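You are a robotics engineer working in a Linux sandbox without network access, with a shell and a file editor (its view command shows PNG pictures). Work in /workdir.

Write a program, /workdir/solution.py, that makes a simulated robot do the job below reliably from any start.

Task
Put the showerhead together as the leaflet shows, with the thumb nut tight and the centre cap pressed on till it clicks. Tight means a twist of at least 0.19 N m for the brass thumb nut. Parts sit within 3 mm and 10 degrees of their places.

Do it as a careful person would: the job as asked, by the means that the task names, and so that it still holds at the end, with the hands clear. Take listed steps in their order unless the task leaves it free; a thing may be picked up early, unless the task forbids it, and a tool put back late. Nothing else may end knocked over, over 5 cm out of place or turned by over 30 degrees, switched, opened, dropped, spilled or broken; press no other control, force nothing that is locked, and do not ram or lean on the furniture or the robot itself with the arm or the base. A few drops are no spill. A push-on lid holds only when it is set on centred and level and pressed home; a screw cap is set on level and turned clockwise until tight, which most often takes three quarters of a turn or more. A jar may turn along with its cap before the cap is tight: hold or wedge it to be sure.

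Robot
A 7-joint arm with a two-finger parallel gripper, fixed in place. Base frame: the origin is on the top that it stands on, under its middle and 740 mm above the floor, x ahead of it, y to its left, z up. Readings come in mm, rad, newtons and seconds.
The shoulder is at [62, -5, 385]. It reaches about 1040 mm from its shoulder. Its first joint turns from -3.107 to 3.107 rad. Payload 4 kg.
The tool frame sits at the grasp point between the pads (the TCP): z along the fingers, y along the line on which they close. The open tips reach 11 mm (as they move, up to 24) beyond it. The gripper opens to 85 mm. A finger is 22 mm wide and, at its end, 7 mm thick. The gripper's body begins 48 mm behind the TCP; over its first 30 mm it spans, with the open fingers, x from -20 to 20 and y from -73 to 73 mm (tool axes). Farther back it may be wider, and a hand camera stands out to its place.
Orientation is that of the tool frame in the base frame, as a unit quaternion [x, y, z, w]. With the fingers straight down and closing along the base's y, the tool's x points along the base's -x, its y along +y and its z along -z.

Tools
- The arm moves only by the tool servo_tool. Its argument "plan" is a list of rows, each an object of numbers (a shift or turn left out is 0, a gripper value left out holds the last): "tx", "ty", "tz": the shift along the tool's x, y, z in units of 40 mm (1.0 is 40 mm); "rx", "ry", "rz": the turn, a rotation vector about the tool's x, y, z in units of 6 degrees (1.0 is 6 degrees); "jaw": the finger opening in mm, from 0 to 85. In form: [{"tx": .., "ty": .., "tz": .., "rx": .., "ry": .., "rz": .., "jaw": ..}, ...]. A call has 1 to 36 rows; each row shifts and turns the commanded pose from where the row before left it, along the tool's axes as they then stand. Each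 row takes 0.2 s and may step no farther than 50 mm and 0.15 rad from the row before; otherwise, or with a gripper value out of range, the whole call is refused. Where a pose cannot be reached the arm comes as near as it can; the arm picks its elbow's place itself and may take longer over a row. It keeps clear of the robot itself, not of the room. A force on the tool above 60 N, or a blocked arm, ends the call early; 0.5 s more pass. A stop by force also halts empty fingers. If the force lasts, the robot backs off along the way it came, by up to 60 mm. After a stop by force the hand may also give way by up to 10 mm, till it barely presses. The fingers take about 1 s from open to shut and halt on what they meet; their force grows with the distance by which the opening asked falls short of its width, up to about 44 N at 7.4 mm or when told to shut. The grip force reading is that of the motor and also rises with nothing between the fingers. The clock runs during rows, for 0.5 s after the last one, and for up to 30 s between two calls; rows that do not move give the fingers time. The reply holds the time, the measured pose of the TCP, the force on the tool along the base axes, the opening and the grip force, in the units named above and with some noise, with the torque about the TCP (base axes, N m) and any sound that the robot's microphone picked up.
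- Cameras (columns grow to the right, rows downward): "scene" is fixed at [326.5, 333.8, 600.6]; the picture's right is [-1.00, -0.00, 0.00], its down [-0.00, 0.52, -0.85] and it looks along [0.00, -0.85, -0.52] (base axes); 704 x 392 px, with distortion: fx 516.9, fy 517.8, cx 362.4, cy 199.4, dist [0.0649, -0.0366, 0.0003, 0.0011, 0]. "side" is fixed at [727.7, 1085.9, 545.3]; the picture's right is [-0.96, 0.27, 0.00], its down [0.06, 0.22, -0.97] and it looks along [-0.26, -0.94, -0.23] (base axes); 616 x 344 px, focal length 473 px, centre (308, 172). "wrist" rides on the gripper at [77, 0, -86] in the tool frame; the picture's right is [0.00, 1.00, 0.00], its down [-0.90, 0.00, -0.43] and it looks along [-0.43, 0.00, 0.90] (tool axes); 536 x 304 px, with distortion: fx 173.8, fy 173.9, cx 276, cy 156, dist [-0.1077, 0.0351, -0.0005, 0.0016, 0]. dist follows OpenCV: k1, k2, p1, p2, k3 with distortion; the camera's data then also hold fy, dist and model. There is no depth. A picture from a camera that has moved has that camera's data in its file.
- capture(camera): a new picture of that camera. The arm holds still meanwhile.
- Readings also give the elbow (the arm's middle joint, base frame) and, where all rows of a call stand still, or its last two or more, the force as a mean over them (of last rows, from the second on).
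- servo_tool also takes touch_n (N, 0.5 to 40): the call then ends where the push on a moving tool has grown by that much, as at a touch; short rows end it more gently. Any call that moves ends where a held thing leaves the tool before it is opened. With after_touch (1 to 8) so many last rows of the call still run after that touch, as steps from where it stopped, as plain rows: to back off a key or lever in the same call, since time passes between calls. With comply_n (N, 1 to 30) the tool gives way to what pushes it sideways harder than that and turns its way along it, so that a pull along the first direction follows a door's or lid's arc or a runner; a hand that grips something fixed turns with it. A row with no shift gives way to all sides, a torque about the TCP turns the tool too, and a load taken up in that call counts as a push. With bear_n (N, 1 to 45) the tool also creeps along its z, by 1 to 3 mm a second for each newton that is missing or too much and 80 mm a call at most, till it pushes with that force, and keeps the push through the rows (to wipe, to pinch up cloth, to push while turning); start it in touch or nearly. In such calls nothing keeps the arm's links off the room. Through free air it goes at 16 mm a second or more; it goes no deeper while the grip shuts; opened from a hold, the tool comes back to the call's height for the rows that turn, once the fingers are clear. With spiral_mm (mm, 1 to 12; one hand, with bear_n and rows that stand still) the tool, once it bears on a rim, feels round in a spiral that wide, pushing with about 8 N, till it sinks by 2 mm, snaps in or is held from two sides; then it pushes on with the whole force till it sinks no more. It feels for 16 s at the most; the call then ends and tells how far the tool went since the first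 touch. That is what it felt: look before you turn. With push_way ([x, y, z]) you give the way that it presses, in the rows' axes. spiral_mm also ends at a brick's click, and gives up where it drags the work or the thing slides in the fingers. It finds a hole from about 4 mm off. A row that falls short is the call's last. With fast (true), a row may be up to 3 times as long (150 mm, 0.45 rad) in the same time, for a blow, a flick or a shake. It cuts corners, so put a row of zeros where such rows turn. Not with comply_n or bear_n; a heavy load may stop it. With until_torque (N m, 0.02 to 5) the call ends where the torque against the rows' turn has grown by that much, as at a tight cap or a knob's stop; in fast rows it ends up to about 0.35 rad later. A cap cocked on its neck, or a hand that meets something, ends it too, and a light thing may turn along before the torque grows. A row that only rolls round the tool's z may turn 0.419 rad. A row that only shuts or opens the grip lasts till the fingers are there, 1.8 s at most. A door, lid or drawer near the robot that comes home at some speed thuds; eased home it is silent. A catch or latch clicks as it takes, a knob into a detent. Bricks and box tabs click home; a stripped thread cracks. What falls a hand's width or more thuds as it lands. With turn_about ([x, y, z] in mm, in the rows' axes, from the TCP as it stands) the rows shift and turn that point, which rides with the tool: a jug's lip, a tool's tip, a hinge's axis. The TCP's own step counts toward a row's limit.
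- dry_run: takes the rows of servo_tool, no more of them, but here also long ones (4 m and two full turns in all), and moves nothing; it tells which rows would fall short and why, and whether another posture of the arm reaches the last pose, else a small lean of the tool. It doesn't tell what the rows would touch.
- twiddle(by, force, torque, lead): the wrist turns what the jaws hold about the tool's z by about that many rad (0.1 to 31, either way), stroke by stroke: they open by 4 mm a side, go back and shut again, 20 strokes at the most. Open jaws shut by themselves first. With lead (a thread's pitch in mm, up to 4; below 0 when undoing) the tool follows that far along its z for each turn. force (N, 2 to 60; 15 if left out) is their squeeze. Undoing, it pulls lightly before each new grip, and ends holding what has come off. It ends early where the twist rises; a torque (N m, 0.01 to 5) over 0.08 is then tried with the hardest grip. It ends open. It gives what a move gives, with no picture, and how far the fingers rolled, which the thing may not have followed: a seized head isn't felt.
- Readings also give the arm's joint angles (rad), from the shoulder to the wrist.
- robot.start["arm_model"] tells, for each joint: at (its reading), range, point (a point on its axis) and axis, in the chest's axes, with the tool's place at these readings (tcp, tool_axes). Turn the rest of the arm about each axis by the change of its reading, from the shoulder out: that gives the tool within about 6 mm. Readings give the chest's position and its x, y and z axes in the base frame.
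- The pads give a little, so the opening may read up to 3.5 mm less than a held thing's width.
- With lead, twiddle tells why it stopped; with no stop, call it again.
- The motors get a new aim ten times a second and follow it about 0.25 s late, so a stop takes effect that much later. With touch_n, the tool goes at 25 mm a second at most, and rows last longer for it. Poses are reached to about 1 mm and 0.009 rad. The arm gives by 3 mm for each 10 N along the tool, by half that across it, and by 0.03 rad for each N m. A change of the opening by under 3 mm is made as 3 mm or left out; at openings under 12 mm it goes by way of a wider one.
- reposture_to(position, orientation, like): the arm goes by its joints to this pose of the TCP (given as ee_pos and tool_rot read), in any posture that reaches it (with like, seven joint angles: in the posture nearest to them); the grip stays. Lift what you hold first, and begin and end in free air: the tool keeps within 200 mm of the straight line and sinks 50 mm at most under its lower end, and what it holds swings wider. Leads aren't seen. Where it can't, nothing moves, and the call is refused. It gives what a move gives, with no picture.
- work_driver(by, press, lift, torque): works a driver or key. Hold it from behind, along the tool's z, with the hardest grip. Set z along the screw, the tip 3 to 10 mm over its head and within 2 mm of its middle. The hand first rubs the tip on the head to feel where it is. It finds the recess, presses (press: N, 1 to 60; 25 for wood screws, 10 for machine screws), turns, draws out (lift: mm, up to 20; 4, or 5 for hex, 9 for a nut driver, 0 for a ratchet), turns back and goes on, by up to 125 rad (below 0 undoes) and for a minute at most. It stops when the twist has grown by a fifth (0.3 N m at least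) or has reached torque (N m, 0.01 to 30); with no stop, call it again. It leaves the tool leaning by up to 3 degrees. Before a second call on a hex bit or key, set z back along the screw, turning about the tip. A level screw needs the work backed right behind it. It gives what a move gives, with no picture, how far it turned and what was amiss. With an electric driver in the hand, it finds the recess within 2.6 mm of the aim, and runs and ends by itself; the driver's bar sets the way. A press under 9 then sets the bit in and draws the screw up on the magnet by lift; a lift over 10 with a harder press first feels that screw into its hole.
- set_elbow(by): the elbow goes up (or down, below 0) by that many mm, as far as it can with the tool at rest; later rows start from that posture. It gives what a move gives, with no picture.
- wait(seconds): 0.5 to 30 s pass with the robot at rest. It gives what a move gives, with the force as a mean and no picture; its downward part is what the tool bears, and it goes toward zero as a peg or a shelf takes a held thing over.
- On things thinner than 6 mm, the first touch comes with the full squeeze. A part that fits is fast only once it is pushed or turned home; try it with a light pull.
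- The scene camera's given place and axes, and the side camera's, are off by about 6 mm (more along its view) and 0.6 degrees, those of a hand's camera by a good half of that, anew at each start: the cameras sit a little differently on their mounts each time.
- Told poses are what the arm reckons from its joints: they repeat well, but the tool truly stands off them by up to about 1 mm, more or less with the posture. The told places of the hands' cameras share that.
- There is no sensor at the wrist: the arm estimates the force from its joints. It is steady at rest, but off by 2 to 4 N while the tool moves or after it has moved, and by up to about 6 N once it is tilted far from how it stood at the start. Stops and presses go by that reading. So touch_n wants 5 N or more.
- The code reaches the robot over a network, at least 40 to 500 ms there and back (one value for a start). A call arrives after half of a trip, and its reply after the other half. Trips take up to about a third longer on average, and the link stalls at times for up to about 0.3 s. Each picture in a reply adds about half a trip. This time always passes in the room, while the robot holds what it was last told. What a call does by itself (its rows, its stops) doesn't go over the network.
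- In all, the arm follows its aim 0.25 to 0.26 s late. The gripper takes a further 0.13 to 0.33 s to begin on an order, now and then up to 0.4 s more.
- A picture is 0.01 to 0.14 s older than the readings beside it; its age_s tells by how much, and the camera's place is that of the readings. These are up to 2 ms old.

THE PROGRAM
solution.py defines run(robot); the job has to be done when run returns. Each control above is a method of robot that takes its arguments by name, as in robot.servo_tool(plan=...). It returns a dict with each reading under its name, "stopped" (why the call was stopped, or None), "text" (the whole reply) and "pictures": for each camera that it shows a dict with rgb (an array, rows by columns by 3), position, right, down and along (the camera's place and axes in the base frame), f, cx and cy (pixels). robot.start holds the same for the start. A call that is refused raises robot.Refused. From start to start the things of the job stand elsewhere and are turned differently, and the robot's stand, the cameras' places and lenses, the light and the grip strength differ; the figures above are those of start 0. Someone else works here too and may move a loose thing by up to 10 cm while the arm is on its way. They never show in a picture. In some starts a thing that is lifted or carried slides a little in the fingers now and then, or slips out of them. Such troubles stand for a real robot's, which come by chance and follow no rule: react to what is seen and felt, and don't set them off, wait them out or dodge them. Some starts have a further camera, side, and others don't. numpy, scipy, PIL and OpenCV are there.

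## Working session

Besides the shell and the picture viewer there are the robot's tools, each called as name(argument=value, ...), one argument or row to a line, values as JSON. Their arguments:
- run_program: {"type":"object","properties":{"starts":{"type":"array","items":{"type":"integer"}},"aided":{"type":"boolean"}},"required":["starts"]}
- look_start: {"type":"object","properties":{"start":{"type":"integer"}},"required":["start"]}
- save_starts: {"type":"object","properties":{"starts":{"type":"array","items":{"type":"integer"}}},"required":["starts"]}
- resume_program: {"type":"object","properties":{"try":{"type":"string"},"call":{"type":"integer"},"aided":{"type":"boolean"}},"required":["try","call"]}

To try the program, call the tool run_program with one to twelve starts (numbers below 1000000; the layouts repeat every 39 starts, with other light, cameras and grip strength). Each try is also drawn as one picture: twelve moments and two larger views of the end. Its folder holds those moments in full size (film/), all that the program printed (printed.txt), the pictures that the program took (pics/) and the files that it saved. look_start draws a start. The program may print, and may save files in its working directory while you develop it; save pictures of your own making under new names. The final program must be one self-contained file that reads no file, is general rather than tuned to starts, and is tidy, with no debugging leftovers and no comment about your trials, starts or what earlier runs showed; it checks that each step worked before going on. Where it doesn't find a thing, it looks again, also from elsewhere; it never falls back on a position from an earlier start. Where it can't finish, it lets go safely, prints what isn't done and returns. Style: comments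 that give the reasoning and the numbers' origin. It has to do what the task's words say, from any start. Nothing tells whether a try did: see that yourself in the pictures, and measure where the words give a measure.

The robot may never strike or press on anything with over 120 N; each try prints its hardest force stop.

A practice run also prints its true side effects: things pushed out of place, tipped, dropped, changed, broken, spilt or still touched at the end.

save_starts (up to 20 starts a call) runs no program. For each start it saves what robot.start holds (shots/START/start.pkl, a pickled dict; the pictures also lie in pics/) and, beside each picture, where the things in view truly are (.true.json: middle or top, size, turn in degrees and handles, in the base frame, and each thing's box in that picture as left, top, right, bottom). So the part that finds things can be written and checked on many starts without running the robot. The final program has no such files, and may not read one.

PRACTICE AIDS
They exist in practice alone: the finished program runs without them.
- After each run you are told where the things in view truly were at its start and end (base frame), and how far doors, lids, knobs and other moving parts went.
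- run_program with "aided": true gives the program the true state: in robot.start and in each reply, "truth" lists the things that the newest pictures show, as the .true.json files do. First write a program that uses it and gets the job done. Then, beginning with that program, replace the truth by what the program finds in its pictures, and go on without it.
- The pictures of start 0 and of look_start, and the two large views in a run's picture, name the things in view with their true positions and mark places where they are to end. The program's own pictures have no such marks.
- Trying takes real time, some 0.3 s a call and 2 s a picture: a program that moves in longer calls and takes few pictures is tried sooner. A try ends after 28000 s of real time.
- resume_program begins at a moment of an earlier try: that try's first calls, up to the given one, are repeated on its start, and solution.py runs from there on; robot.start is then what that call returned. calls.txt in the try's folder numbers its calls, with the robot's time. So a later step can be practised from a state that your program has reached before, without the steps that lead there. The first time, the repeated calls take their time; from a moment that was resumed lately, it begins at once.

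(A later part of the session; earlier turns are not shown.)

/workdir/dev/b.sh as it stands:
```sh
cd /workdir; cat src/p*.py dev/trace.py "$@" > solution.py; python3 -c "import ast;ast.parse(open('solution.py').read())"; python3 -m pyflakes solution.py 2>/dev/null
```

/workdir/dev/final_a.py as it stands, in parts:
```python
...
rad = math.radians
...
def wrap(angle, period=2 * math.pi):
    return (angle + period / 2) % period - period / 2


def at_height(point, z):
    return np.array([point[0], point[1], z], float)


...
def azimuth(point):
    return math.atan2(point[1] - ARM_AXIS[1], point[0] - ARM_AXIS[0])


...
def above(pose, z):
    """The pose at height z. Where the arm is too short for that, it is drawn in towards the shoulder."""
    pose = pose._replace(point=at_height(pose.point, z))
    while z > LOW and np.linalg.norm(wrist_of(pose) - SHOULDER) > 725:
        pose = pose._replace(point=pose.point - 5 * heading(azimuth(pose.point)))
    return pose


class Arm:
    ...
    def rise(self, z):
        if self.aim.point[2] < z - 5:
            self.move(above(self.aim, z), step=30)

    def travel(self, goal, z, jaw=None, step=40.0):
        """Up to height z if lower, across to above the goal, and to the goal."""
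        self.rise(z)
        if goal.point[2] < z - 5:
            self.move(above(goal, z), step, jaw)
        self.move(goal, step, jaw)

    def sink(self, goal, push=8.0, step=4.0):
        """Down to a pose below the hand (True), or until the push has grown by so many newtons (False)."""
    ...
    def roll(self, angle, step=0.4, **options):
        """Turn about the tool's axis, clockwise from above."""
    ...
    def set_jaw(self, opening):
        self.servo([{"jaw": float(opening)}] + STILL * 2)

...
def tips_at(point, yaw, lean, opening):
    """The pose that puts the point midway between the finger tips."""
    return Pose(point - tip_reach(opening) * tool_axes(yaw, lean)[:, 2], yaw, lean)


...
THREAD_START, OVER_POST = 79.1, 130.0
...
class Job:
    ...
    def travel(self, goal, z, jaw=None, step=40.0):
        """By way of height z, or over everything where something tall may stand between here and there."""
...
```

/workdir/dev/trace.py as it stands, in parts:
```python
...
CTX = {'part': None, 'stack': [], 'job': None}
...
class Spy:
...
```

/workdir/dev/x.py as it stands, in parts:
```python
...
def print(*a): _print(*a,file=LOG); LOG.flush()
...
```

View /workdir/runs/077_start239/film.png

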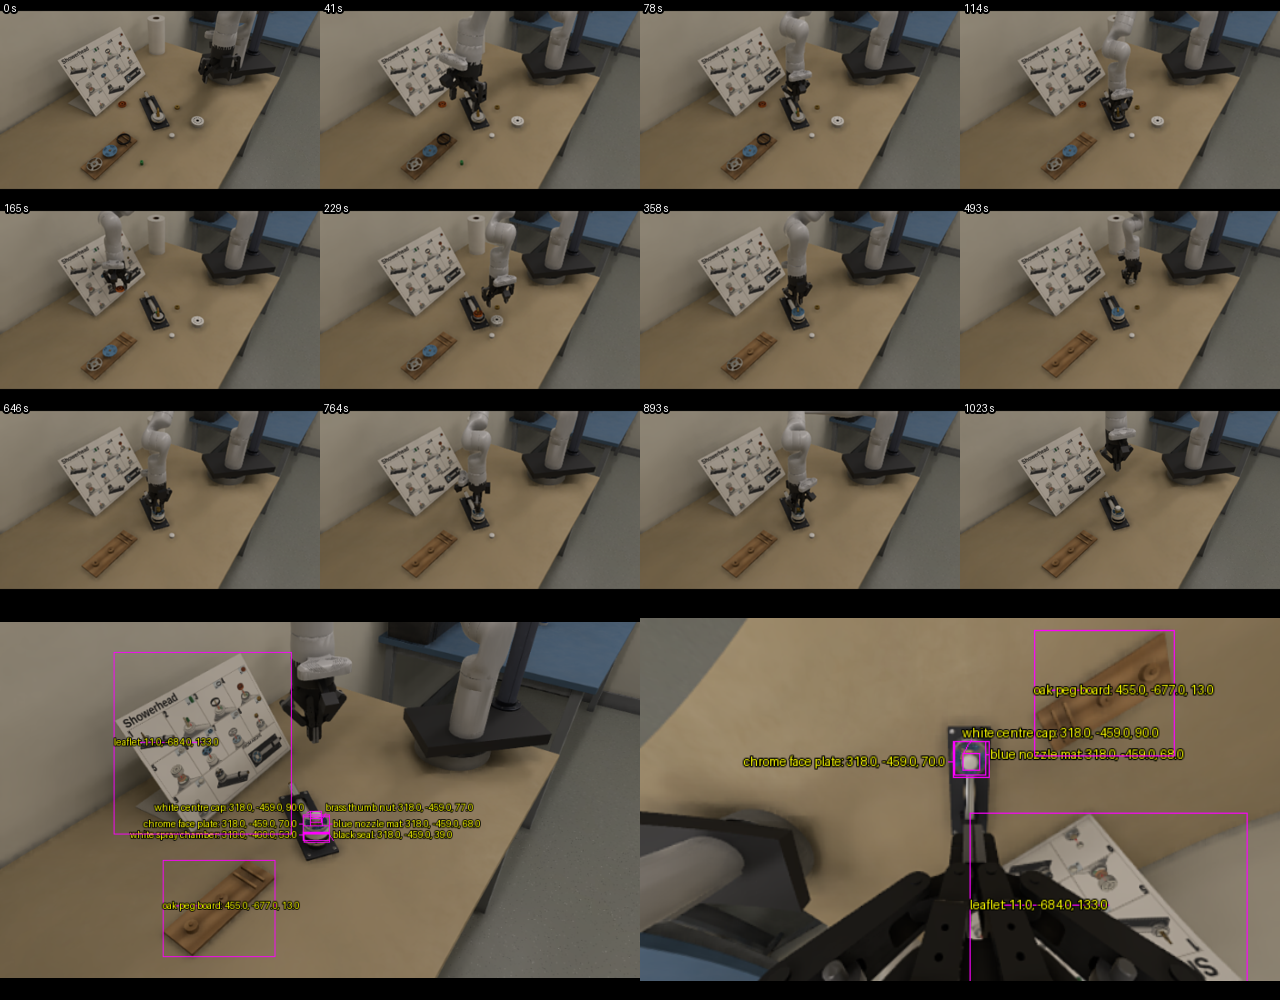

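View /workdir/runs/077_start242/film.png

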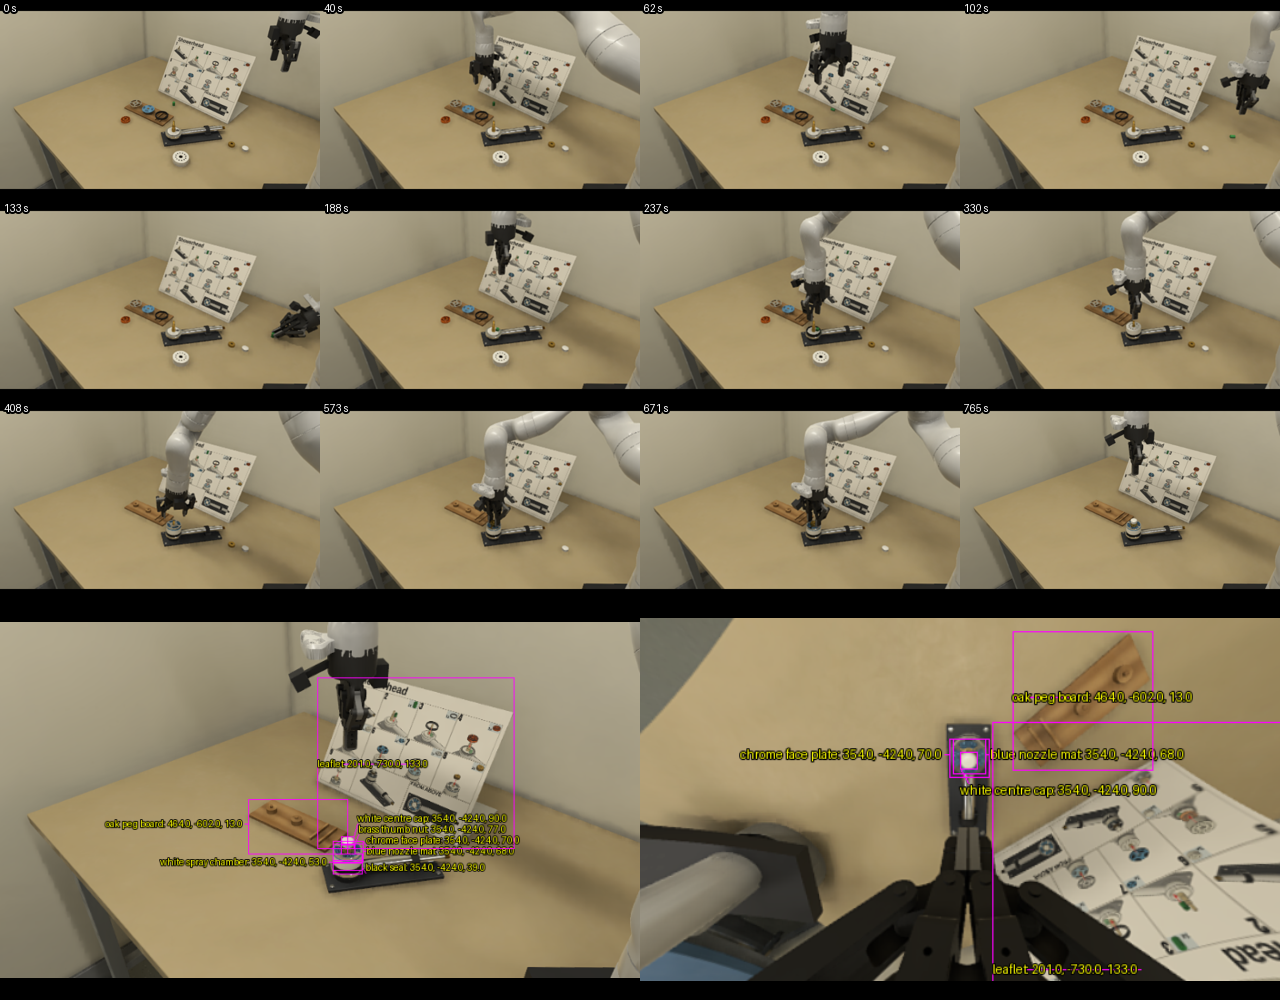

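```bash
cd /workdir; ls runs/077_start239; head -c 2500 runs/077_start239/calls.txt; echo; cat runs/077_start239/printed.txt
```

```text
calls.txt
film
film.png
pics
printed.txt
solution.py
1 5.4 s servo_tool
2 9.8 s servo_tool
3 10.2 s capture
4 13.0 s servo_tool
5 13.5 s capture
6 17.3 s servo_tool
7 17.7 s capture
8 19.3 s servo_tool
9 19.7 s capture
10 23.6 s servo_tool
11 24.1 s capture
12 27.9 s servo_tool
13 28.3 s capture
14 29.8 s servo_tool
15 30.2 s capture
16 33.1 s servo_tool
17 36.8 s servo_tool
18 37.2 s capture
19 40.6 s servo_tool
20 41.0 s capture
21 43.4 s servo_tool
22 43.9 s capture
23 46.0 s servo_tool
24 47.5 s servo_tool
25 47.9 s capture
26 49.7 s servo_tool
27 51.8 s servo_tool
28 53.9 s servo_tool
29 55.5 s servo_tool
30 57.1 s servo_tool
31 59.8 s servo_tool
32 61.0 s servo_tool
33 65.8 s servo_tool
34 67.8 s servo_tool
35 69.3 s servo_tool
36 70.7 s servo_tool
37 72.3 s servo_tool
38 76.6 s servo_tool
39 78.1 s servo_tool
40 80.3 s servo_tool
41 83.2 s servo_tool
42 83.6 s capture
43 88.5 s servo_tool
44 88.9 s capture
45 91.2 s servo_tool
46 91.7 s capture
47 94.0 s servo_tool
48 95.3 s servo_tool
49 95.7 s capture
50 97.3 s servo_tool
51 99.8 s servo_tool
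52 101.7 s servo_tool
53 103.3 s servo_tool
54 104.8 s servo_tool
55 108.6 s servo_tool
56 109.7 s servo_tool
57 114.5 s servo_tool
58 115.6 s servo_tool
59 117.5 s servo_tool
60 119.0 s servo_tool
61 120.4 s servo_tool
62 122.8 s servo_tool
63 127.7 s servo_tool
64 129.3 s servo_tool
65 132.8 s servo_tool
66 137.7 s servo_tool
67 139.2 s servo_tool
68 141.5 s servo_tool
69 143.3 s servo_tool
70 143.7 s capture
71 147.2 s servo_tool
72 147.7 s capture
73 149.9 s servo_tool
74 150.3 s capture
75 153.7 s servo_tool
76 155.2 s servo_tool
77 155.6 s capture
78 157.2 s servo_tool
79 159.5 s servo_tool
80 161.7 s servo_tool
81 163.4 s servo_tool
82 164.9 s servo_tool
83 167.5 s servo_tool
84 168.7 s servo_tool
85 172.7 s servo_tool
86 174.7 s servo_tool
87 176.2 s servo_tool
88 177.5 s servo_tool
89 180.5 s servo_tool
90 184.4 s servo_tool
91 185.7 s servo_tool
92 187.9 s servo_tool
93 190.9 s servo_tool
94 191.4 s capture
95 194.6 s servo_tool
96 195.1 s capture
97 197.3 s servo_tool
98 197.8 s capture
99 200.1 s servo_tool
100 201.6 s servo_tool
101 202.1 s capture
102 203.5 s servo_tool
103 205.8 s servo_tool
104 208.0 s servo_tool
105 209.6 s servo_tool
106 211.3 s servo_tool
107 213.7 s servo_tool
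108 216.2 s servo_tool
109 217.8 s servo_tool
110 218.9 s servo_tool
111 221.0 s servo_tool
112 222.8 s servo_tool
113 223.3 s capture
114 224.7 s servo_tool
115 225.1 s capture
116 228.3 s servo_tool
117 229.4 s servo_tool
118 230.6 s servo_tool
119 235.9 s servo_tool
The showerhead is put together.
```

```bash
cd /workdir; ls runs/077_start242/pics | grep png | tr '\n' ' '; echo; ls runs/077_start239/pics | grep png | tr '\n' ' '; echo; cat > dev/sheet.py <<'E'
import sys,glob,cv2,numpy as np,os
run,lo,hi,out=sys.argv[1],int(sys.argv[2]),int(sys.argv[3]),sys.argv[4]
fs=[f for f in sorted(glob.glob(run+'/pics/*.png')) if lo<=int(os.path.basename(f).split('_')[0])<=hi]
ims=[]
for f in fs:
    im=cv2.resize(cv2.imread(f),(400,227)); cv2.putText(im,os.path.basename(f)[:-4],(4,16),0,0.5,(0,255,255),1); ims.append(im)
while len(ims)%4: ims.append(np.zeros_like(ims[0]))
cv2.imwrite(out,np.vstack([np.hstack(ims[i:i+4]) for i in range(0,len(ims),4)]))
print(len(fs))
E
cat dev/trace.py | head -80; cat dev/S.sh
```

```text
000_scene.png 000_side.png 000_wrist.png 003_wrist.png 005_wrist.png 008_wrist.png 010_wrist.png 013_wrist.png 015_wrist.png 018_wrist.png 022_wrist.png 024_wrist.png 027_wrist.png 030_wrist.png 045_wrist.png 047_wrist.png 049_wrist.png 052_wrist.png 073_wrist.png 076_wrist.png 078_wrist.png 098_wrist.png 101_wrist.png 103_wrist.png 106_wrist.png 127_wrist.png 129_wrist.png 132_wrist.png 135_wrist.png 159_wrist.png 162_wrist.png 164_wrist.png 167_wrist.png 189_wrist.png 192_wrist.png 194_wrist.png 197_wrist.png 216_wrist.png 218_wrist.png 220_wrist.png 223_wrist.png 242_wrist.png 244_wrist.png 246_wrist.png 250_wrist.png 268_wrist.png 270_wrist.png 272_wrist.png 276_wrist.png 406_wrist.png 408_wrist.png 410_wrist.png 413_wrist.png 
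000_scene.png 000_side.png 000_wrist.png 004_wrist.png 007_wrist.png 009_wrist.png 012_wrist.png 014_wrist.png 017_wrist.png 019_wrist.png 023_wrist.png 026_wrist.png 028_wrist.png 032_wrist.png 055_wrist.png 058_wrist.png 060_wrist.png 064_wrist.png 091_wrist.png 094_wrist.png 096_wrist.png 100_wrist.png 120_wrist.png 123_wrist.png 125_wrist.png 128_wrist.png 142_wrist.png 144_wrist.png 164_wrist.png 166_wrist.png 169_wrist.png 172_wrist.png 191_wrist.png 193_wrist.png 195_wrist.png 199_wrist.png 221_wrist.png 223_wrist.png 225_wrist.png 228_wrist.png 242_wrist.png 244_wrist.png 246_wrist.png 248_wrist.png 263_wrist.png 281_wrist.png 283_wrist.png 285_wrist.png 288_wrist.png 307_wrist.png 309_wrist.png 311_wrist.png 314_wrist.png 512_wrist.png 514_wrist.png 516_wrist.png 520_wrist.png 


# ---------------- development tracing
import pickle, traceback, functools
np.set_printoptions(precision=2, suppress=True, linewidth=220)
LOG = open('log.txt', 'w')
DEPTH = [0]
SHOTS = []
CTX = {'part': None, 'stack': [], 'job': None}
def log(*a):
    print(' ' * DEPTH[0] + ' '.join(str(x) for x in a), file=LOG); LOG.flush()
def brief(x):
    if isinstance(x, Part): return x.name
    if isinstance(x, View): return 'view'
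    if isinstance(x, Pose): return f'P({x.point},{math.degrees(wrap(x.yaw)):.0f},{math.degrees(x.lean):.0f})'
    if isinstance(x, Fit): return f'Fit({x.values},{x.share:.2f},{x.error:.2f})'
    if isinstance(x, (list, tuple)): return '[' + ','.join(brief(y) for y in x[:6]) + ']'
    if isinstance(x, (float, np.floating)): return f'{x:.2f}'
    if callable(x): return 'fn'
    return str(x)
def traced(f, name, args=True):
    @functools.wraps(f)
    def g(*a, **k):
        shown = [x for x in a if not isinstance(x, (Job, Arm))]
        if name == 'fit': CTX['part'] = a[1]
        if isinstance(a[0], Job): CTX['job'] = a[0]
        if args: log('>', name, *map(brief, shown), k or '')
        DEPTH[0] += 1; CTX['stack'].append(name)
        try:
            r = f(*a, **k)
        except Exception as e:
            DEPTH[0] -= 1; CTX['stack'].pop(); log('! ', name, repr(e)); raise
        DEPTH[0] -= 1; CTX['stack'].pop()
        if r is not None: log('<', name, brief(r))
        return r
    return g
for n, f in list(vars(Job).items()):
    if callable(f) and n not in ('__init__', 'guesses', 'on_body', 'approach', 'seat_of', 'look_at', 'holding', 'survey', 'look_down', 'travel'):
        setattr(Job, n, traced(f, n, n not in ('spot', 'choose_grip', 'placing_yaw')))
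for n in ('fit_part', 'quarter_heading'):
    globals()[n] = traced(globals()[n], n, False)
class Spy:
    def __init__(s, r): s.r = r; s.start = r.start; s.Refused = r.Refused; s.n = 0; s.last = r.start
    def __getattr__(s, name):
        def call(**k):
            l = getattr(s.r, name)(**k); s.n += 1
            if name == 'capture':
                job, part = CTX['job'], CTX['part']
                t = [x for x in l.get('truth') or [] if part and part.name in x['name']]
                pic = l['pictures'][k['camera']]
                SHOTS.append(dict(call=s.n, camera=k['camera'], part=part and part.name, stack=list(CTX['stack']), truth=l.get('truth'),
                    pic={a: b for a, b in pic.items()}, point=job.arm.point, axes=job.arm.axes, opening=job.arm.opening, mount=job.arm.mount,
                    origin=job.origin, yaw=job.yaw, hold=job.hold and (job.hold.foot, job.hold.foot, job.hold.lean)))
                msg = ''
                if t:
                    t = t[0]; foot = np.array([*t['centre'][:2], t['foot_top_z'][0]])
                    msg = f"truth {foot} yaw {t['yaw']} tilt {t['tilt']}" + (f' inhand {(foot - job.arm.point) @ job.arm.axes - job.hold.foot} skew {job.arm.skew}' if job.hold else '')
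                log(f'#{s.n} shot{len(SHOTS) - 1}', k['camera'], msg)
            elif 'ee_pos' in l:
                s.last = l; job = CTX['job']
                extra = [x for x in l['text'].split('\n') if x.split(':')[0] not in ('time', 'ee_pos', 'tool_rot', 'wrist_force', 'wrist_torque', 'gripper_width', 'gripper_force', 'joint angles', 'elbow', "joints allow a turn about the tool's z of", 'chest position', 'chest axes', 'mean force')]
                o = {a: b for a, b in k.items() if a not in ('plan', 'push_way', 'position', 'orientation', 'like')}; extra = [x.replace('; the commanded pose is now the measured one', '; c=m').replace('the force on the tool changed by as much as was asked', 'touch') for x in extra]
                log(f"#{s.n} t{l['time']:.0f} {name[:5]}{len(k.get('plan', []))}", np.array(l['ee_pos']) + (CTX['job'].arm.skew if CTX['job'] else 0), 'F', np.array(l['wrist_force']), 'Tz', l['wrist_torque'][2], 'w', l['gripper_width'], 'g', l['gripper_force'], f"J3 {l['joint angles'][2]:.2f} J7 {l['joint angles'][6]:.2f} e{l['elbow'][2]:.0f}", o or '', extra or '', f'foot {(np.array(l["ee_pos"]) + job.arm.skew + job.arm.axes @ job.hold.foot)[2]:.1f}' if job and job.hold and 'touch_n' in k else '')
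            return l
        return call
_run = run
def run(robot):
    try:
        spy = Spy(robot); _run(spy)
        if CTX['job'].origin is not None:
            job = CTX['job']; job.look_at(job.origin + 60 * UP, LOW, (-20, 3)); log('END', job.origin, job.yaw, job.arm.mount, job.arm.camera, job.arm.skew)
    except Exception:
        log(traceback.format_exc()); raise
    finally:
        pickle.dump(SHOTS, open('shots.pkl', 'wb'))
python3 /workdir/dev/s.py $1 | sed -E 's/ top[-+][01]\.[0-9]//g; s/G(-?[0-9]*) (1[3-6]|3[0-5])\.[0-9]/G\1/g; s/(flow|spray|nozzle|face|thumb|centre) //g; s/![a-z]* had fallen over!/FO/g; s/![a-z]* is not between fingers!/NB/g; s/![a-z]* sits askew in fingers!/ASK/g; s/![a-z]* is no longer where it was!/MOVED/g; s/ -?0\.[0-9]\b//g; s/( c)+ / c.. /g' | cut -c1-${2:-700}
```

```bash
cd /workdir; python3 dev/sheet.py runs/077_start242 15 80 dev/s242.png; python3 dev/sheet.py runs/077_start239 120 314 dev/s239.png; awk '{print $2}' runs/077_start239/calls.txt | sed -n 270,480p | tr '\n' ' '
```

```text
13
31
531.0 533.4 535.3 536.9 538.5 540.6 541.7 544.3 546.3 547.8 548.9 552.5 555.1 557.2 558.3 567.0 568.9 572.6 573.8 575.7 576.9 587.2 589.3 592.4 593.6 595.7 596.9 605.0 606.9 610.9 612.0 614.1 615.3 627.0 629.1 633.5 634.6 636.8 637.9 646.4 648.4 652.7 653.8 656.0 657.1 668.0 669.9 674.2 675.4 677.3 678.5 686.7 688.8 693.3 694.5 696.5 697.6 706.6 708.5 713.0 714.2 716.1 717.2 725.3 727.4 731.8 733.0 735.2 736.3 744.4 746.4 750.8 751.9 754.1 755.3 764.0 766.2 769.7 770.8 772.9 774.0 776.0 778.0 779.2 780.4 782.5 783.6 785.2 787.1 788.3 789.5 791.6 792.8 794.7 796.7 797.9 799.1 801.2 802.4 804.8 806.8 808.1 809.3 811.4 812.6 815.1 817.0 818.4 819.6 821.8 822.9 832.0 834.0 837.7 838.9 841.0 842.1 843.6 845.5 846.7 847.9 850.0 851.2 852.8 854.7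 855.9 857.0 859.1 860.2 863.3 865.2 866.8 868.1 870.4 871.5 879.4 881.4 884.6 885.9 888.0 889.1 890.6 892.6 893.7 894.8 896.8 898.0 899.5 901.9 903.0 904.1 906.2 907.4 909.1 911.0 912.2 913.4 915.5 916.7 928.4 930.3 935.1 936.2 938.4 939.5 942.6 944.6 946.2 947.5 949.6 950.8 952.4 954.3 955.4 956.5 958.6 959.8 961.5 963.5 964.9 966.5 969.1 970.4 973.1 978.3 980.2 980.6 984.0 984.4 986.6 987.0 989.0 990.5 991.0 992.3 994.6 996.6 998.1 999.8 1002.2 1003.3 1005.6 1008.1 1010.6 1012.1 1013.3 1016.2 1018.3 1019.5 1020.6 1022.8 
```

View /workdir/dev/s242.png

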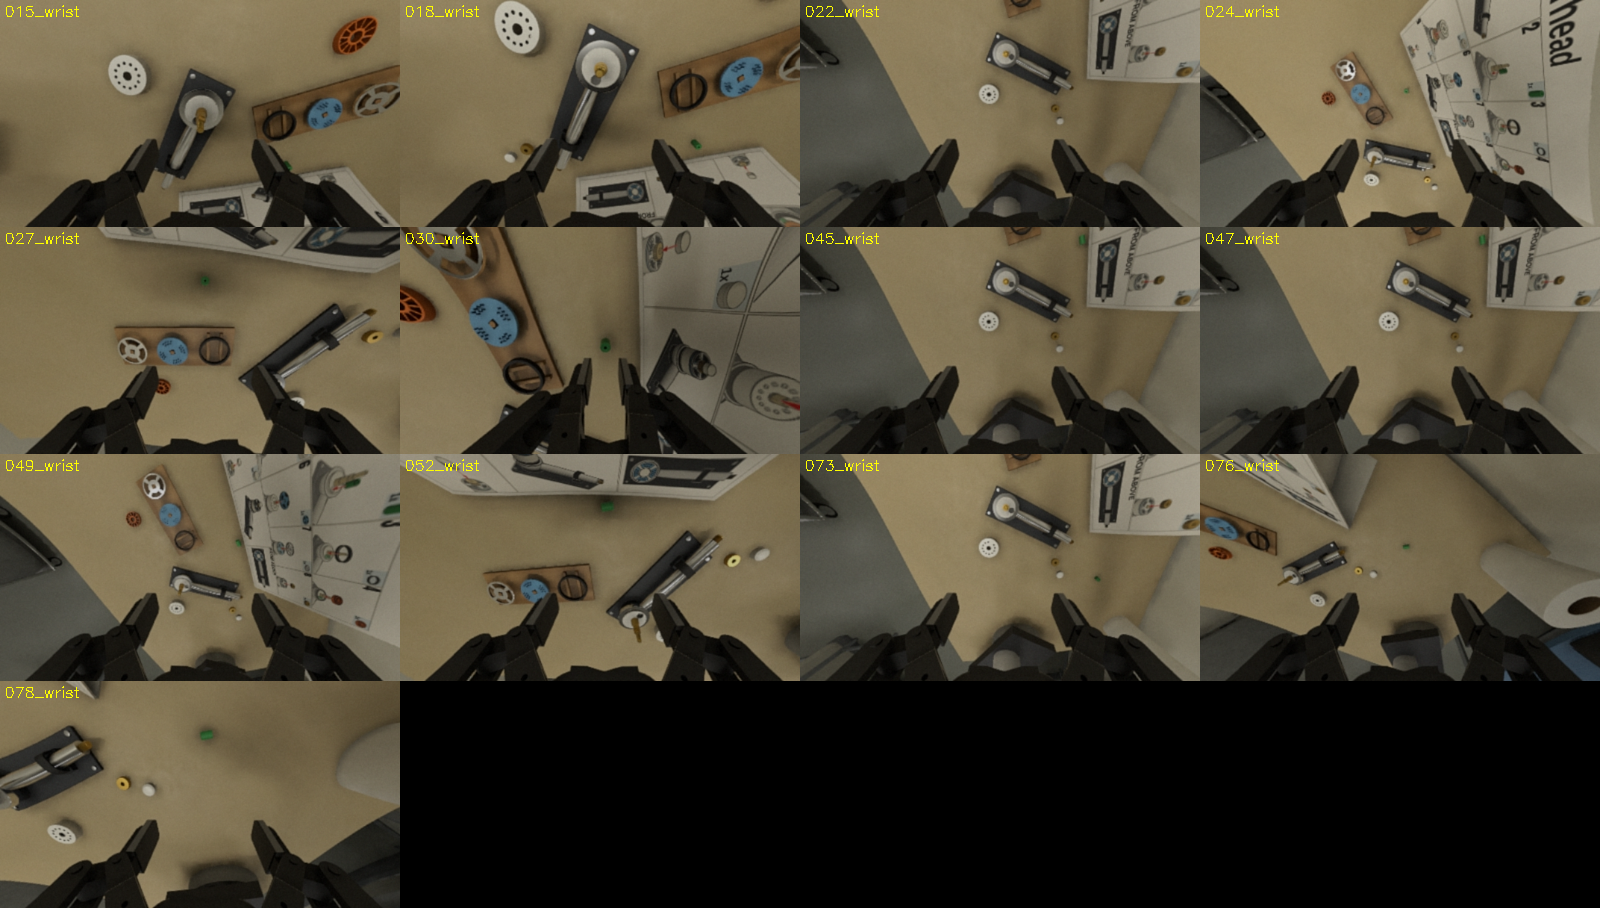

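View /workdir/dev/s239.png

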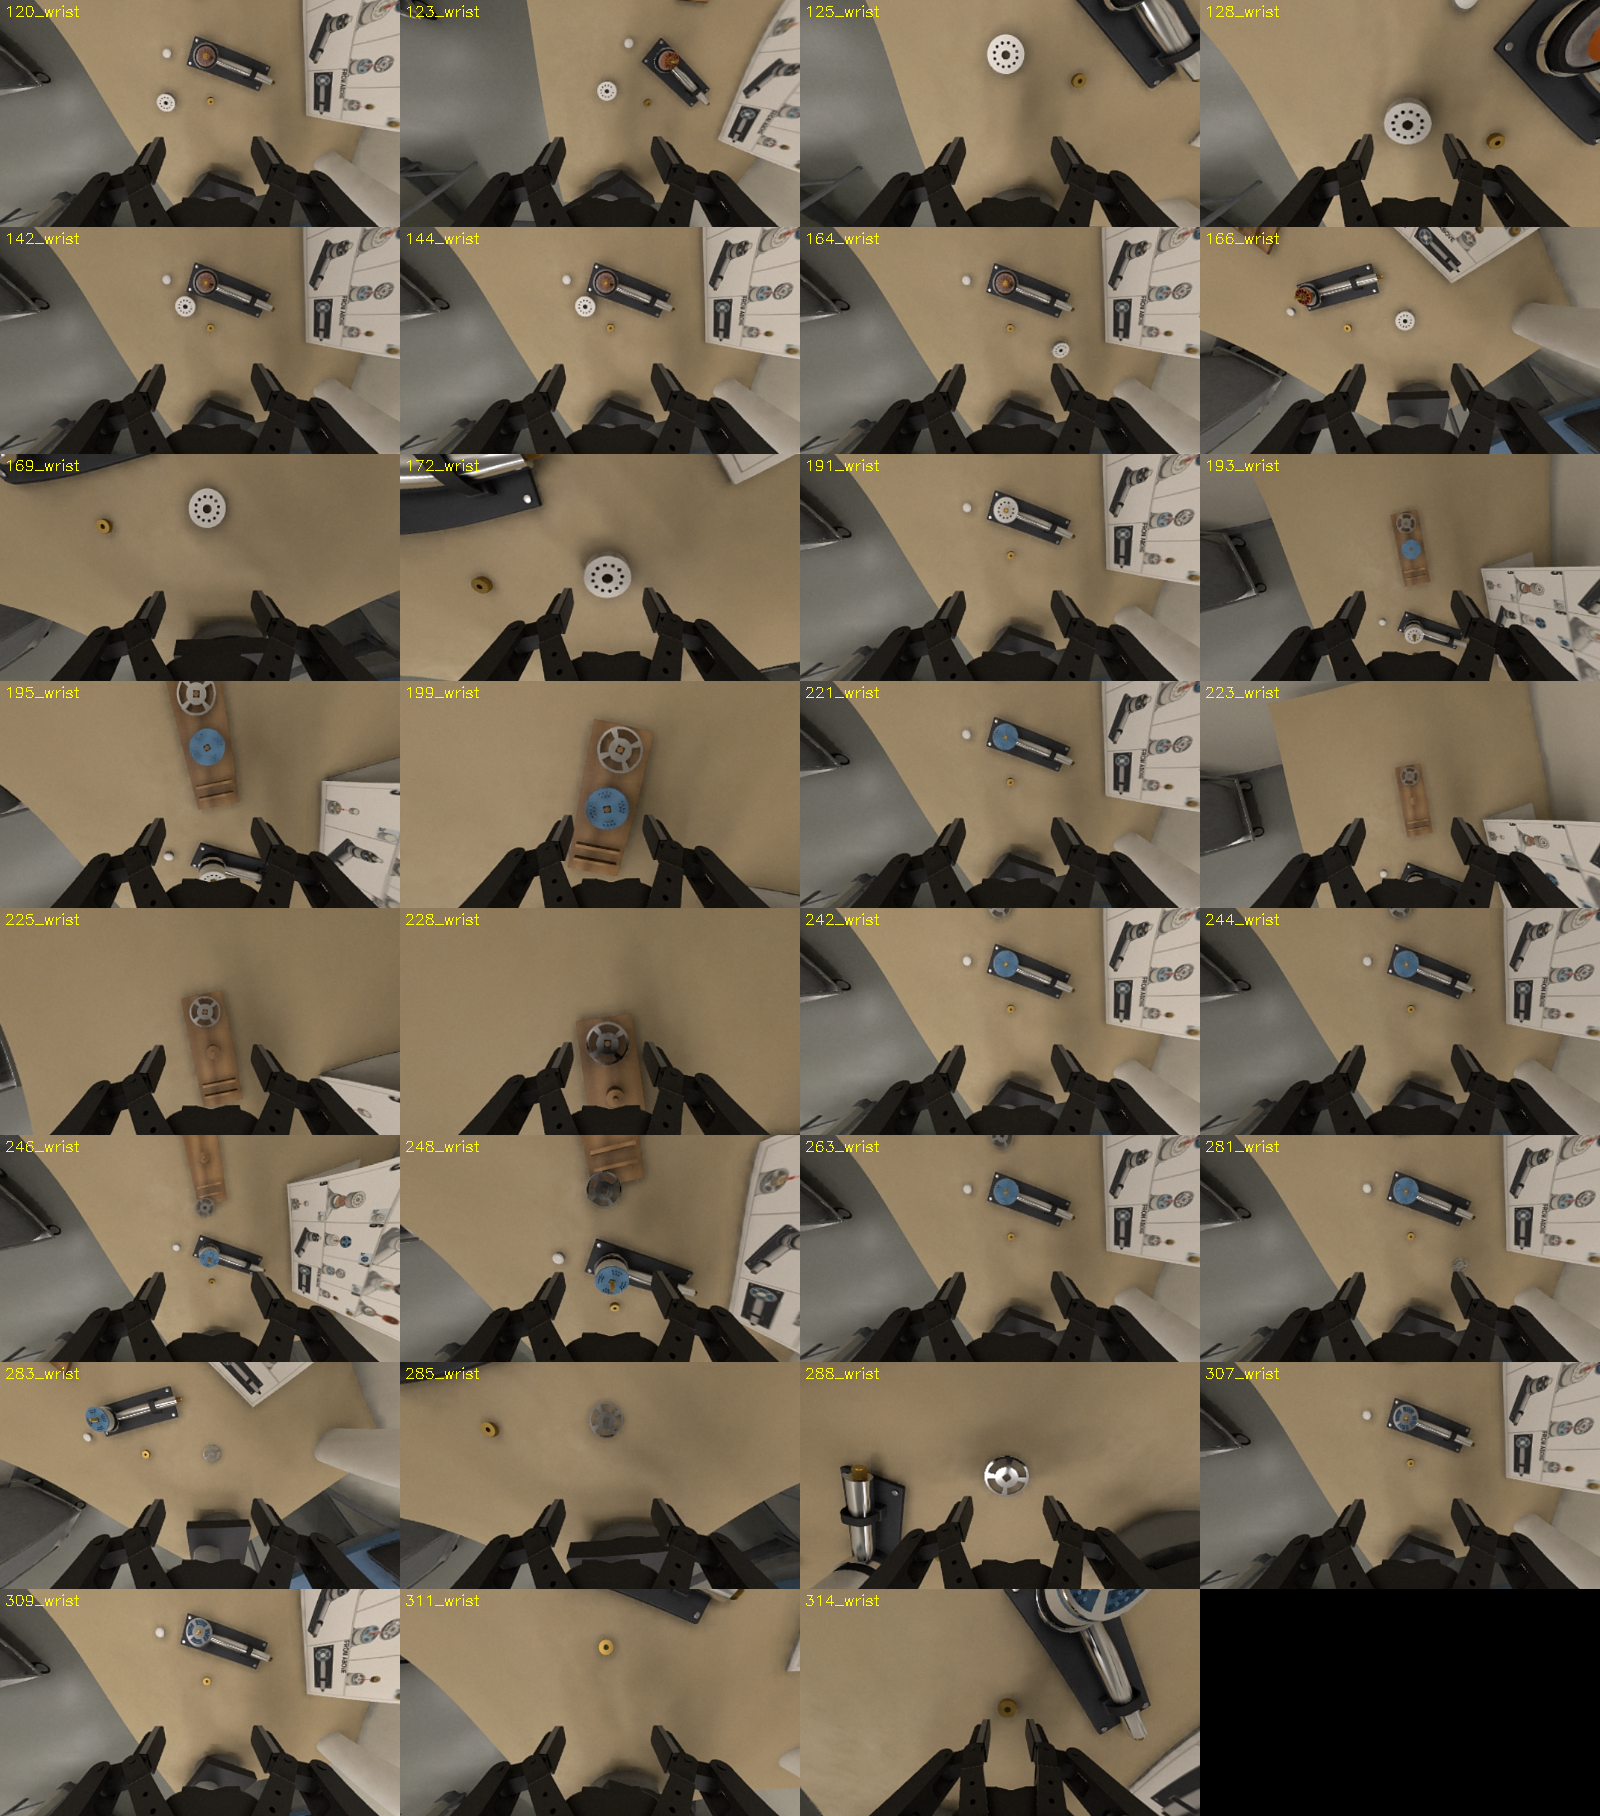

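```bash
cd /workdir; for d in runs/077_*; do echo $d captures $(grep -c capture $d/calls.txt) : $(grep capture $d/calls.txt | awk '{printf "%s ",$1}'); done; cmp solution.py runs/077_start247/solution.py && echo same
python3 - <<'E'
import cv2,glob,numpy as np,os
rows=[]
for s in range(236,248):
    fs=sorted(glob.glob(f'runs/077_start{s}/pics/*_wrist.png'))
    print(s,len(fs))
E
```

```text
runs/077_start236 captures 39 : 2 4 6 8 10 12 14 17 19 21 24 41 43 45 48 70 72 74 77 94 96 98 101 118 120 122 125 142 144 146 149 166 168 170 173 318 320 322 325
runs/077_start237 captures 39 : 2 4 6 8 10 12 14 17 19 21 24 42 44 46 49 70 72 74 77 94 96 98 101 121 123 125 128 148 150 152 155 172 174 176 179 306 308 310 313
runs/077_start238 captures 39 : 3 5 7 9 11 13 15 18 20 22 25 42 44 46 49 70 72 74 77 94 96 98 101 118 120 122 125 142 144 146 149 167 169 171 174 295 297 299 302
runs/077_start239 captures 54 : 3 5 7 9 11 13 15 18 20 22 25 42 44 46 49 70 72 74 77 94 96 98 101 113 115 132 134 136 139 156 158 160 163 183 185 187 190 202 204 206 208 222 238 240 242 245 262 264 266 269 456 458 460 463
runs/077_start240 captures 39 : 2 4 6 8 10 12 14 17 19 21 24 41 43 45 48 69 71 73 76 93 95 97 100 117 119 121 124 141 143 145 148 165 167 169 172 298 300 302 305
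runs/077_start241 captures 39 : 2 4 6 8 10 12 14 17 19 21 24 41 43 45 48 69 71 73 76 93 95 97 100 117 119 121 124 144 146 148 151 169 171 173 176 333 335 337 340
runs/077_start242 captures 50 : 2 4 6 8 10 12 14 17 19 21 24 35 37 39 41 57 59 61 77 79 81 84 101 103 105 108 129 131 133 136 156 158 160 163 180 182 184 187 204 206 208 211 228 230 232 235 356 358 360 363
runs/077_start243 captures 42 : 2 4 6 8 10 12 14 17 19 21 24 41 43 45 48 69 71 73 76 80 82 85 102 104 106 109 126 128 130 133 151 153 155 158 175 177 179 182 302 304 306 309
runs/077_start244 captures 39 : 2 4 6 8 10 12 14 17 19 21 24 42 44 46 49 70 72 74 77 94 96 98 101 118 120 122 125 142 144 146 149 166 168 170 173 306 308 310 313
runs/077_start245 captures 43 : 3 5 7 9 11 13 15 18 20 22 25 42 44 46 49 71 73 75 78 96 98 100 103 114 116 118 121 141 143 145 148 168 170 172 175 192 194 196 199 343 345 347 350
runs/077_start246 captures 39 : 3 5 7 9 11 13 15 18 20 22 25 43 45 47 50 71 73 75 78 99 101 103 106 123 125 127 130 150 152 154 157 175 177 179 182 327 329 331 334
runs/077_start247 captures 39 : 3 5 7 9 11 13 15 18 20 22 25 42 44 46 49 70 72 74 77 94 96 98 101 121 123 125 128 148 150 152 155 172 174 176 179 306 308 310 313
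same
236 40
237 40
238 40
239 55
240 40
241 40
242 51
243 43
244 40
245 44
246 40
247 40
```

```bash
cd /workdir; python3 - <<'E'
import cv2,glob,numpy as np,os
def pics(s): return sorted(glob.glob(f'runs/077_start{s}/pics/*_wrist.png'))[1:]
ims=[]
def add(s,idx,crop=None):
    for i in idx:
        f=pics(s)[i]; im=cv2.imread(f)
        if crop: im=im[crop[1]:crop[3],crop[0]:crop[2]]
        im=cv2.resize(im,(400,227),interpolation=cv2.INTER_CUBIC); cv2.putText(im,f'{s} '+os.path.basename(f)[:3],(4,16),0,0.5,(0,255,255),1); ims.append(im)
add(243,range(15,23)); add(245,range(21,29))
add(238,[11,15],(216,40,336,108)); add(242,[22,26],(216,40,336,108))
cv2.imwrite('dev/s243.png',np.vstack([np.hstack(ims[i:i+4]) for i in range(0,len(ims),4)]))
E
```

```text
(no output)
```

View /workdir/dev/s243.png

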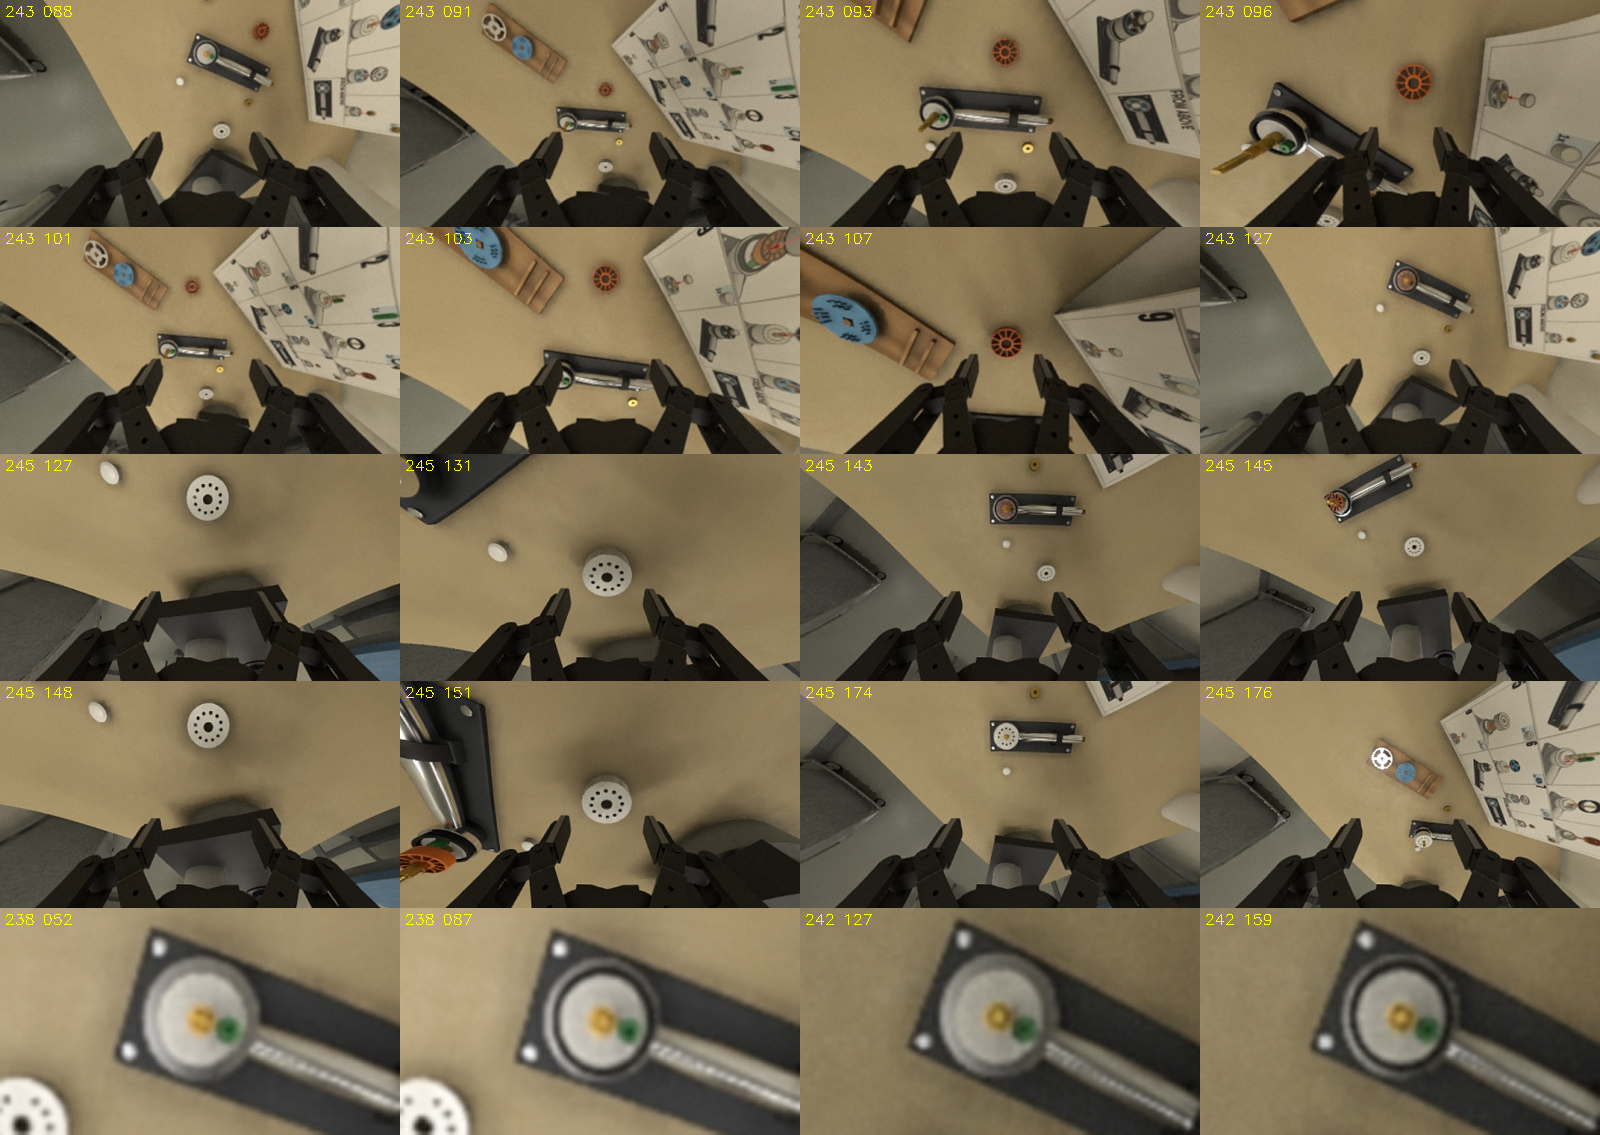

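```bash
cd /workdir; cat dev/x_res.py; ls dev; sed -n 186,200p runs/077_start245/calls.txt; sed -n 335,345p runs/077_start245/calls.txt; cat runs/077_start245/pics/003_wrist.json 2>/dev/null | head -30
```

```text
# ---------------- practice: resume with a part astray
def _run(robot):
    robot.start['pictures'] = {c: robot.r.capture(camera=c)['pictures'][c] for c in ('scene', 'wrist')}
    job = Job(robot); CTX['job'] = job; job.arm.rise(LOW); job.find_body()
    begin = job.begin_part
    def b(): begin(); job.astray = True
    job.begin_part = b
    try: job.fit(PART); print('fitted')
    except Trouble as e: print('TROUBLE', e)
    job.put_down()
PART = LIMITER
S.sh
a.png
b.png
b.sh
ba.py
base.py
bodies.pkl
c.png
col.py
dbg.py
e.sh
e1.py
e2.py
e3.py
e4.py
e5.py
e6.py
e7.py
ed.py
f.sh
final_a.py
ft.py
l.sh
lay.py
leaf.png
lib.py
m.py
m0.png
m12.png
m18.png
m4.py
m6.png
mA.png
mounts.pkl
nut.sh
o.png
o1.png
s.py
s239.png
s242.png
s243.png
sh.py
sheet.py
t1.py
t10.py
t11.py
t12.py
t13.py
t14.py
t15.py
t2.py
t20.py
t21.py
t22.py
t23.py
t24.py
t25.py
t26.py
t27.py
t3.py
t30.py
t31.py
t32.py
t33.py
t34.py
t35.py
t36.py
t4.py
t40.py
t41.py
t42.py
t43.py
t44.py
t45.py
t46.py
t47.py
t48.py
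t49.py
t5.py
t50.py
t51.py
t52.py
t53.py
t54.py
t55.py
t56.py
t57.py
t58.py
t59.py
t6.py
t60.py
t61.py
t62.py
t63.py
t64.py
t65.py
t7.py
t8.py
t9.py
trace.py
vis.py
x.py
x_drop.py
x_drop2.py
x_flip.py
x_from.py
x_mat.py
x_rack.py
x_res.py
x_seal.py
x_t.py
x_tip.py
x_tq.py
x_tq2.py
186 342.4 s servo_tool
187 345.5 s servo_tool
188 348.6 s servo_tool
189 349.8 s servo_tool
190 352.0 s servo_tool
191 355.3 s servo_tool
192 355.6 s capture
193 358.7 s servo_tool
194 359.0 s capture
195 361.1 s servo_tool
196 361.4 s capture
197 364.4 s servo_tool
198 365.6 s servo_tool
199 365.9 s capture
200 367.2 s servo_tool
335 692.2 s servo_tool
336 694.0 s servo_tool
337 695.1 s servo_tool
338 697.4 s servo_tool
339 700.1 s servo_tool
340 701.0 s servo_tool
341 703.2 s servo_tool
342 706.4 s servo_tool
343 706.7 s capture
344 709.1 s servo_tool
345 709.3 s capture
```

```bash
cd /workdir; cat > dev/x_key.py <<'E'

# ---------------- practice: how far the square lets plate and mat turn
def _run(robot):
    robot.start['pictures'] = {c: robot.r.capture(camera=c)['pictures'][c] for c in ('scene', 'wrist')}
    job = Job(robot); CTX['job'] = job; arm = job.arm
    job.origin, job.yaw = np.array([141.4, -424.3, 0.0]), rad(190)
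    def truth(tag):
        r = robot.r.capture(camera='scene')
        t = r.get('truth') or []
        if not any('plate' in x['name'] for x in t): t = robot.r.capture(camera='wrist').get('truth') or []
        print(tag, [(x['name'], x['yaw'], x['centre'], x['tilt']) for x in t if 'plate' in x['name'] or 'mat' in x['name']])
    truth('begin')
    yaw = azimuth(job.origin)
    for sign in (1, -1, 1):
        pose = tips_at(at_height(job.origin, 69.0), yaw, 0.0, 57.8)
        arm.travel(above(pose, OVER_POST), OVER_POST, jaw=72)
        arm.sink(pose)
        arm.set_jaw(0)
        print('opening', arm.opening)
        for tq in (0.3, 0.6):
            done = arm.roll(sign * 0.4, step=0.03, until_torque=tq)
            print(sign, tq, done, math.degrees(wrap(arm.aim.yaw - yaw)), arm.reply['wrist_torque'])
        arm.set_jaw(72)
        arm.rise(OVER_POST + 30)
        truth(f'after {sign}')
    raise SystemExit
def run(robot):
    try: _run(Spy(robot))
    except SystemExit: pass
E
sh dev/b.sh dev/x_key.py
```

```text
(no output)
```

resume_program(
  try="runs/077_start245",
  call=192,
  aided=true,
)

```text
start 245: the program ran to its end; ended at 413 s after 27 calls; force stops 0; side effects: none; picture: runs/078_start245/film.png
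truly, at the start (base frame, mm): green flow limiter middle [217.0, -375.0, 10.0], turned -140.0 degrees; black seal middle [197.0, -603.0, 20.0], turned 167.0 degrees; orange rotor middle [356.0, -460.0, 5.0], turned 174.0 degrees; white spray chamber middle [-1.0, -268.0, 11.0], turned 157.0 degrees; blue nozzle mat middle [273.0, -621.0, 25.0], turned -173.0 degrees; chrome face plate middle [349.0, -638.0, 22.0], turned 152.0 degrees; brass thumb nut middle [91.0, -541.0, 5.0], turned 50.0 degrees; white centre cap middle [122.0, -329.0, 7.0], turned -68.0 degrees; leaflet middle [5.0, -732.0, 133.0], turned 143.0 degrees; oak peg board middle [273.0, -621.0, 13.0], turned 167.0 degrees
truly, at the end (base frame, mm): green flow limiter middle [126.0, -427.0, 41.0], turned 54.0 degrees; black seal middle [142.0, -424.0, 39.0], turned -80.0 degrees; orange rotor middle [142.0, -424.0, 55.0], turned 149.0 degrees; white spray chamber middle [142.0, -424.0, 53.0], turned -139.0 degrees; blue nozzle mat middle [142.0, -424.0, 68.0], turned -175.0 degrees; chrome face plate middle [142.0, -424.0, 70.0], turned 95.0 degrees; brass thumb nut middle [91.0, -541.0, 5.0], turned 50.0 degrees; white centre cap middle [122.0, -329.0, 7.0], turned -68.0 degrees; oak peg board middle [273.0, -621.0, 13.0], turned 167.0 degrees; leaflet middle [5.0, -732.0, 133.0], turned 143.0 degrees
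begin [('blue nozzle mat', -165.0, [142.0, -424.0, 68.0], 0), ('chrome face plate', 98.0, [142.0, -424.0, 70.0], 0)]
opening 48.7
1 0.3 True -22.918311805232925 [0.16, -0.02, 0.31]
1 0.6 False -38.33891520066345 [-0.1, 0.09, 0.05]
after 1 [('blue nozzle mat', -175.0, [142.0, -424.0, 68.0], 0), ('chrome face plate', 97.0, [142.0, -424.0, 70.0], 0)]
opening 58.1
-1 0.3 False 11.82343035486543 [-0.19, -0.12, -0.04]
-1 0.6 True 34.741742160098354 [0.0, -0.22, -0.3]
after -1 [('blue nozzle mat', -175.0, [142.0, -424.0, 68.0], 0), ('chrome face plate', 105.0, [142.0, -424.0, 70.0], 0)]
opening 57.6
1 0.3 False -12.560737725282209 [0.17, 0.05, 0.36]
1 0.6 True -35.479049530515134 [-0.17, -0.18, 0.36]
after 1 [('blue nozzle mat', -175.0, [142.0, -424.0, 68.0], 0), ('chrome face plate', 95.0, [142.0, -424.0, 70.0], 0)]
```

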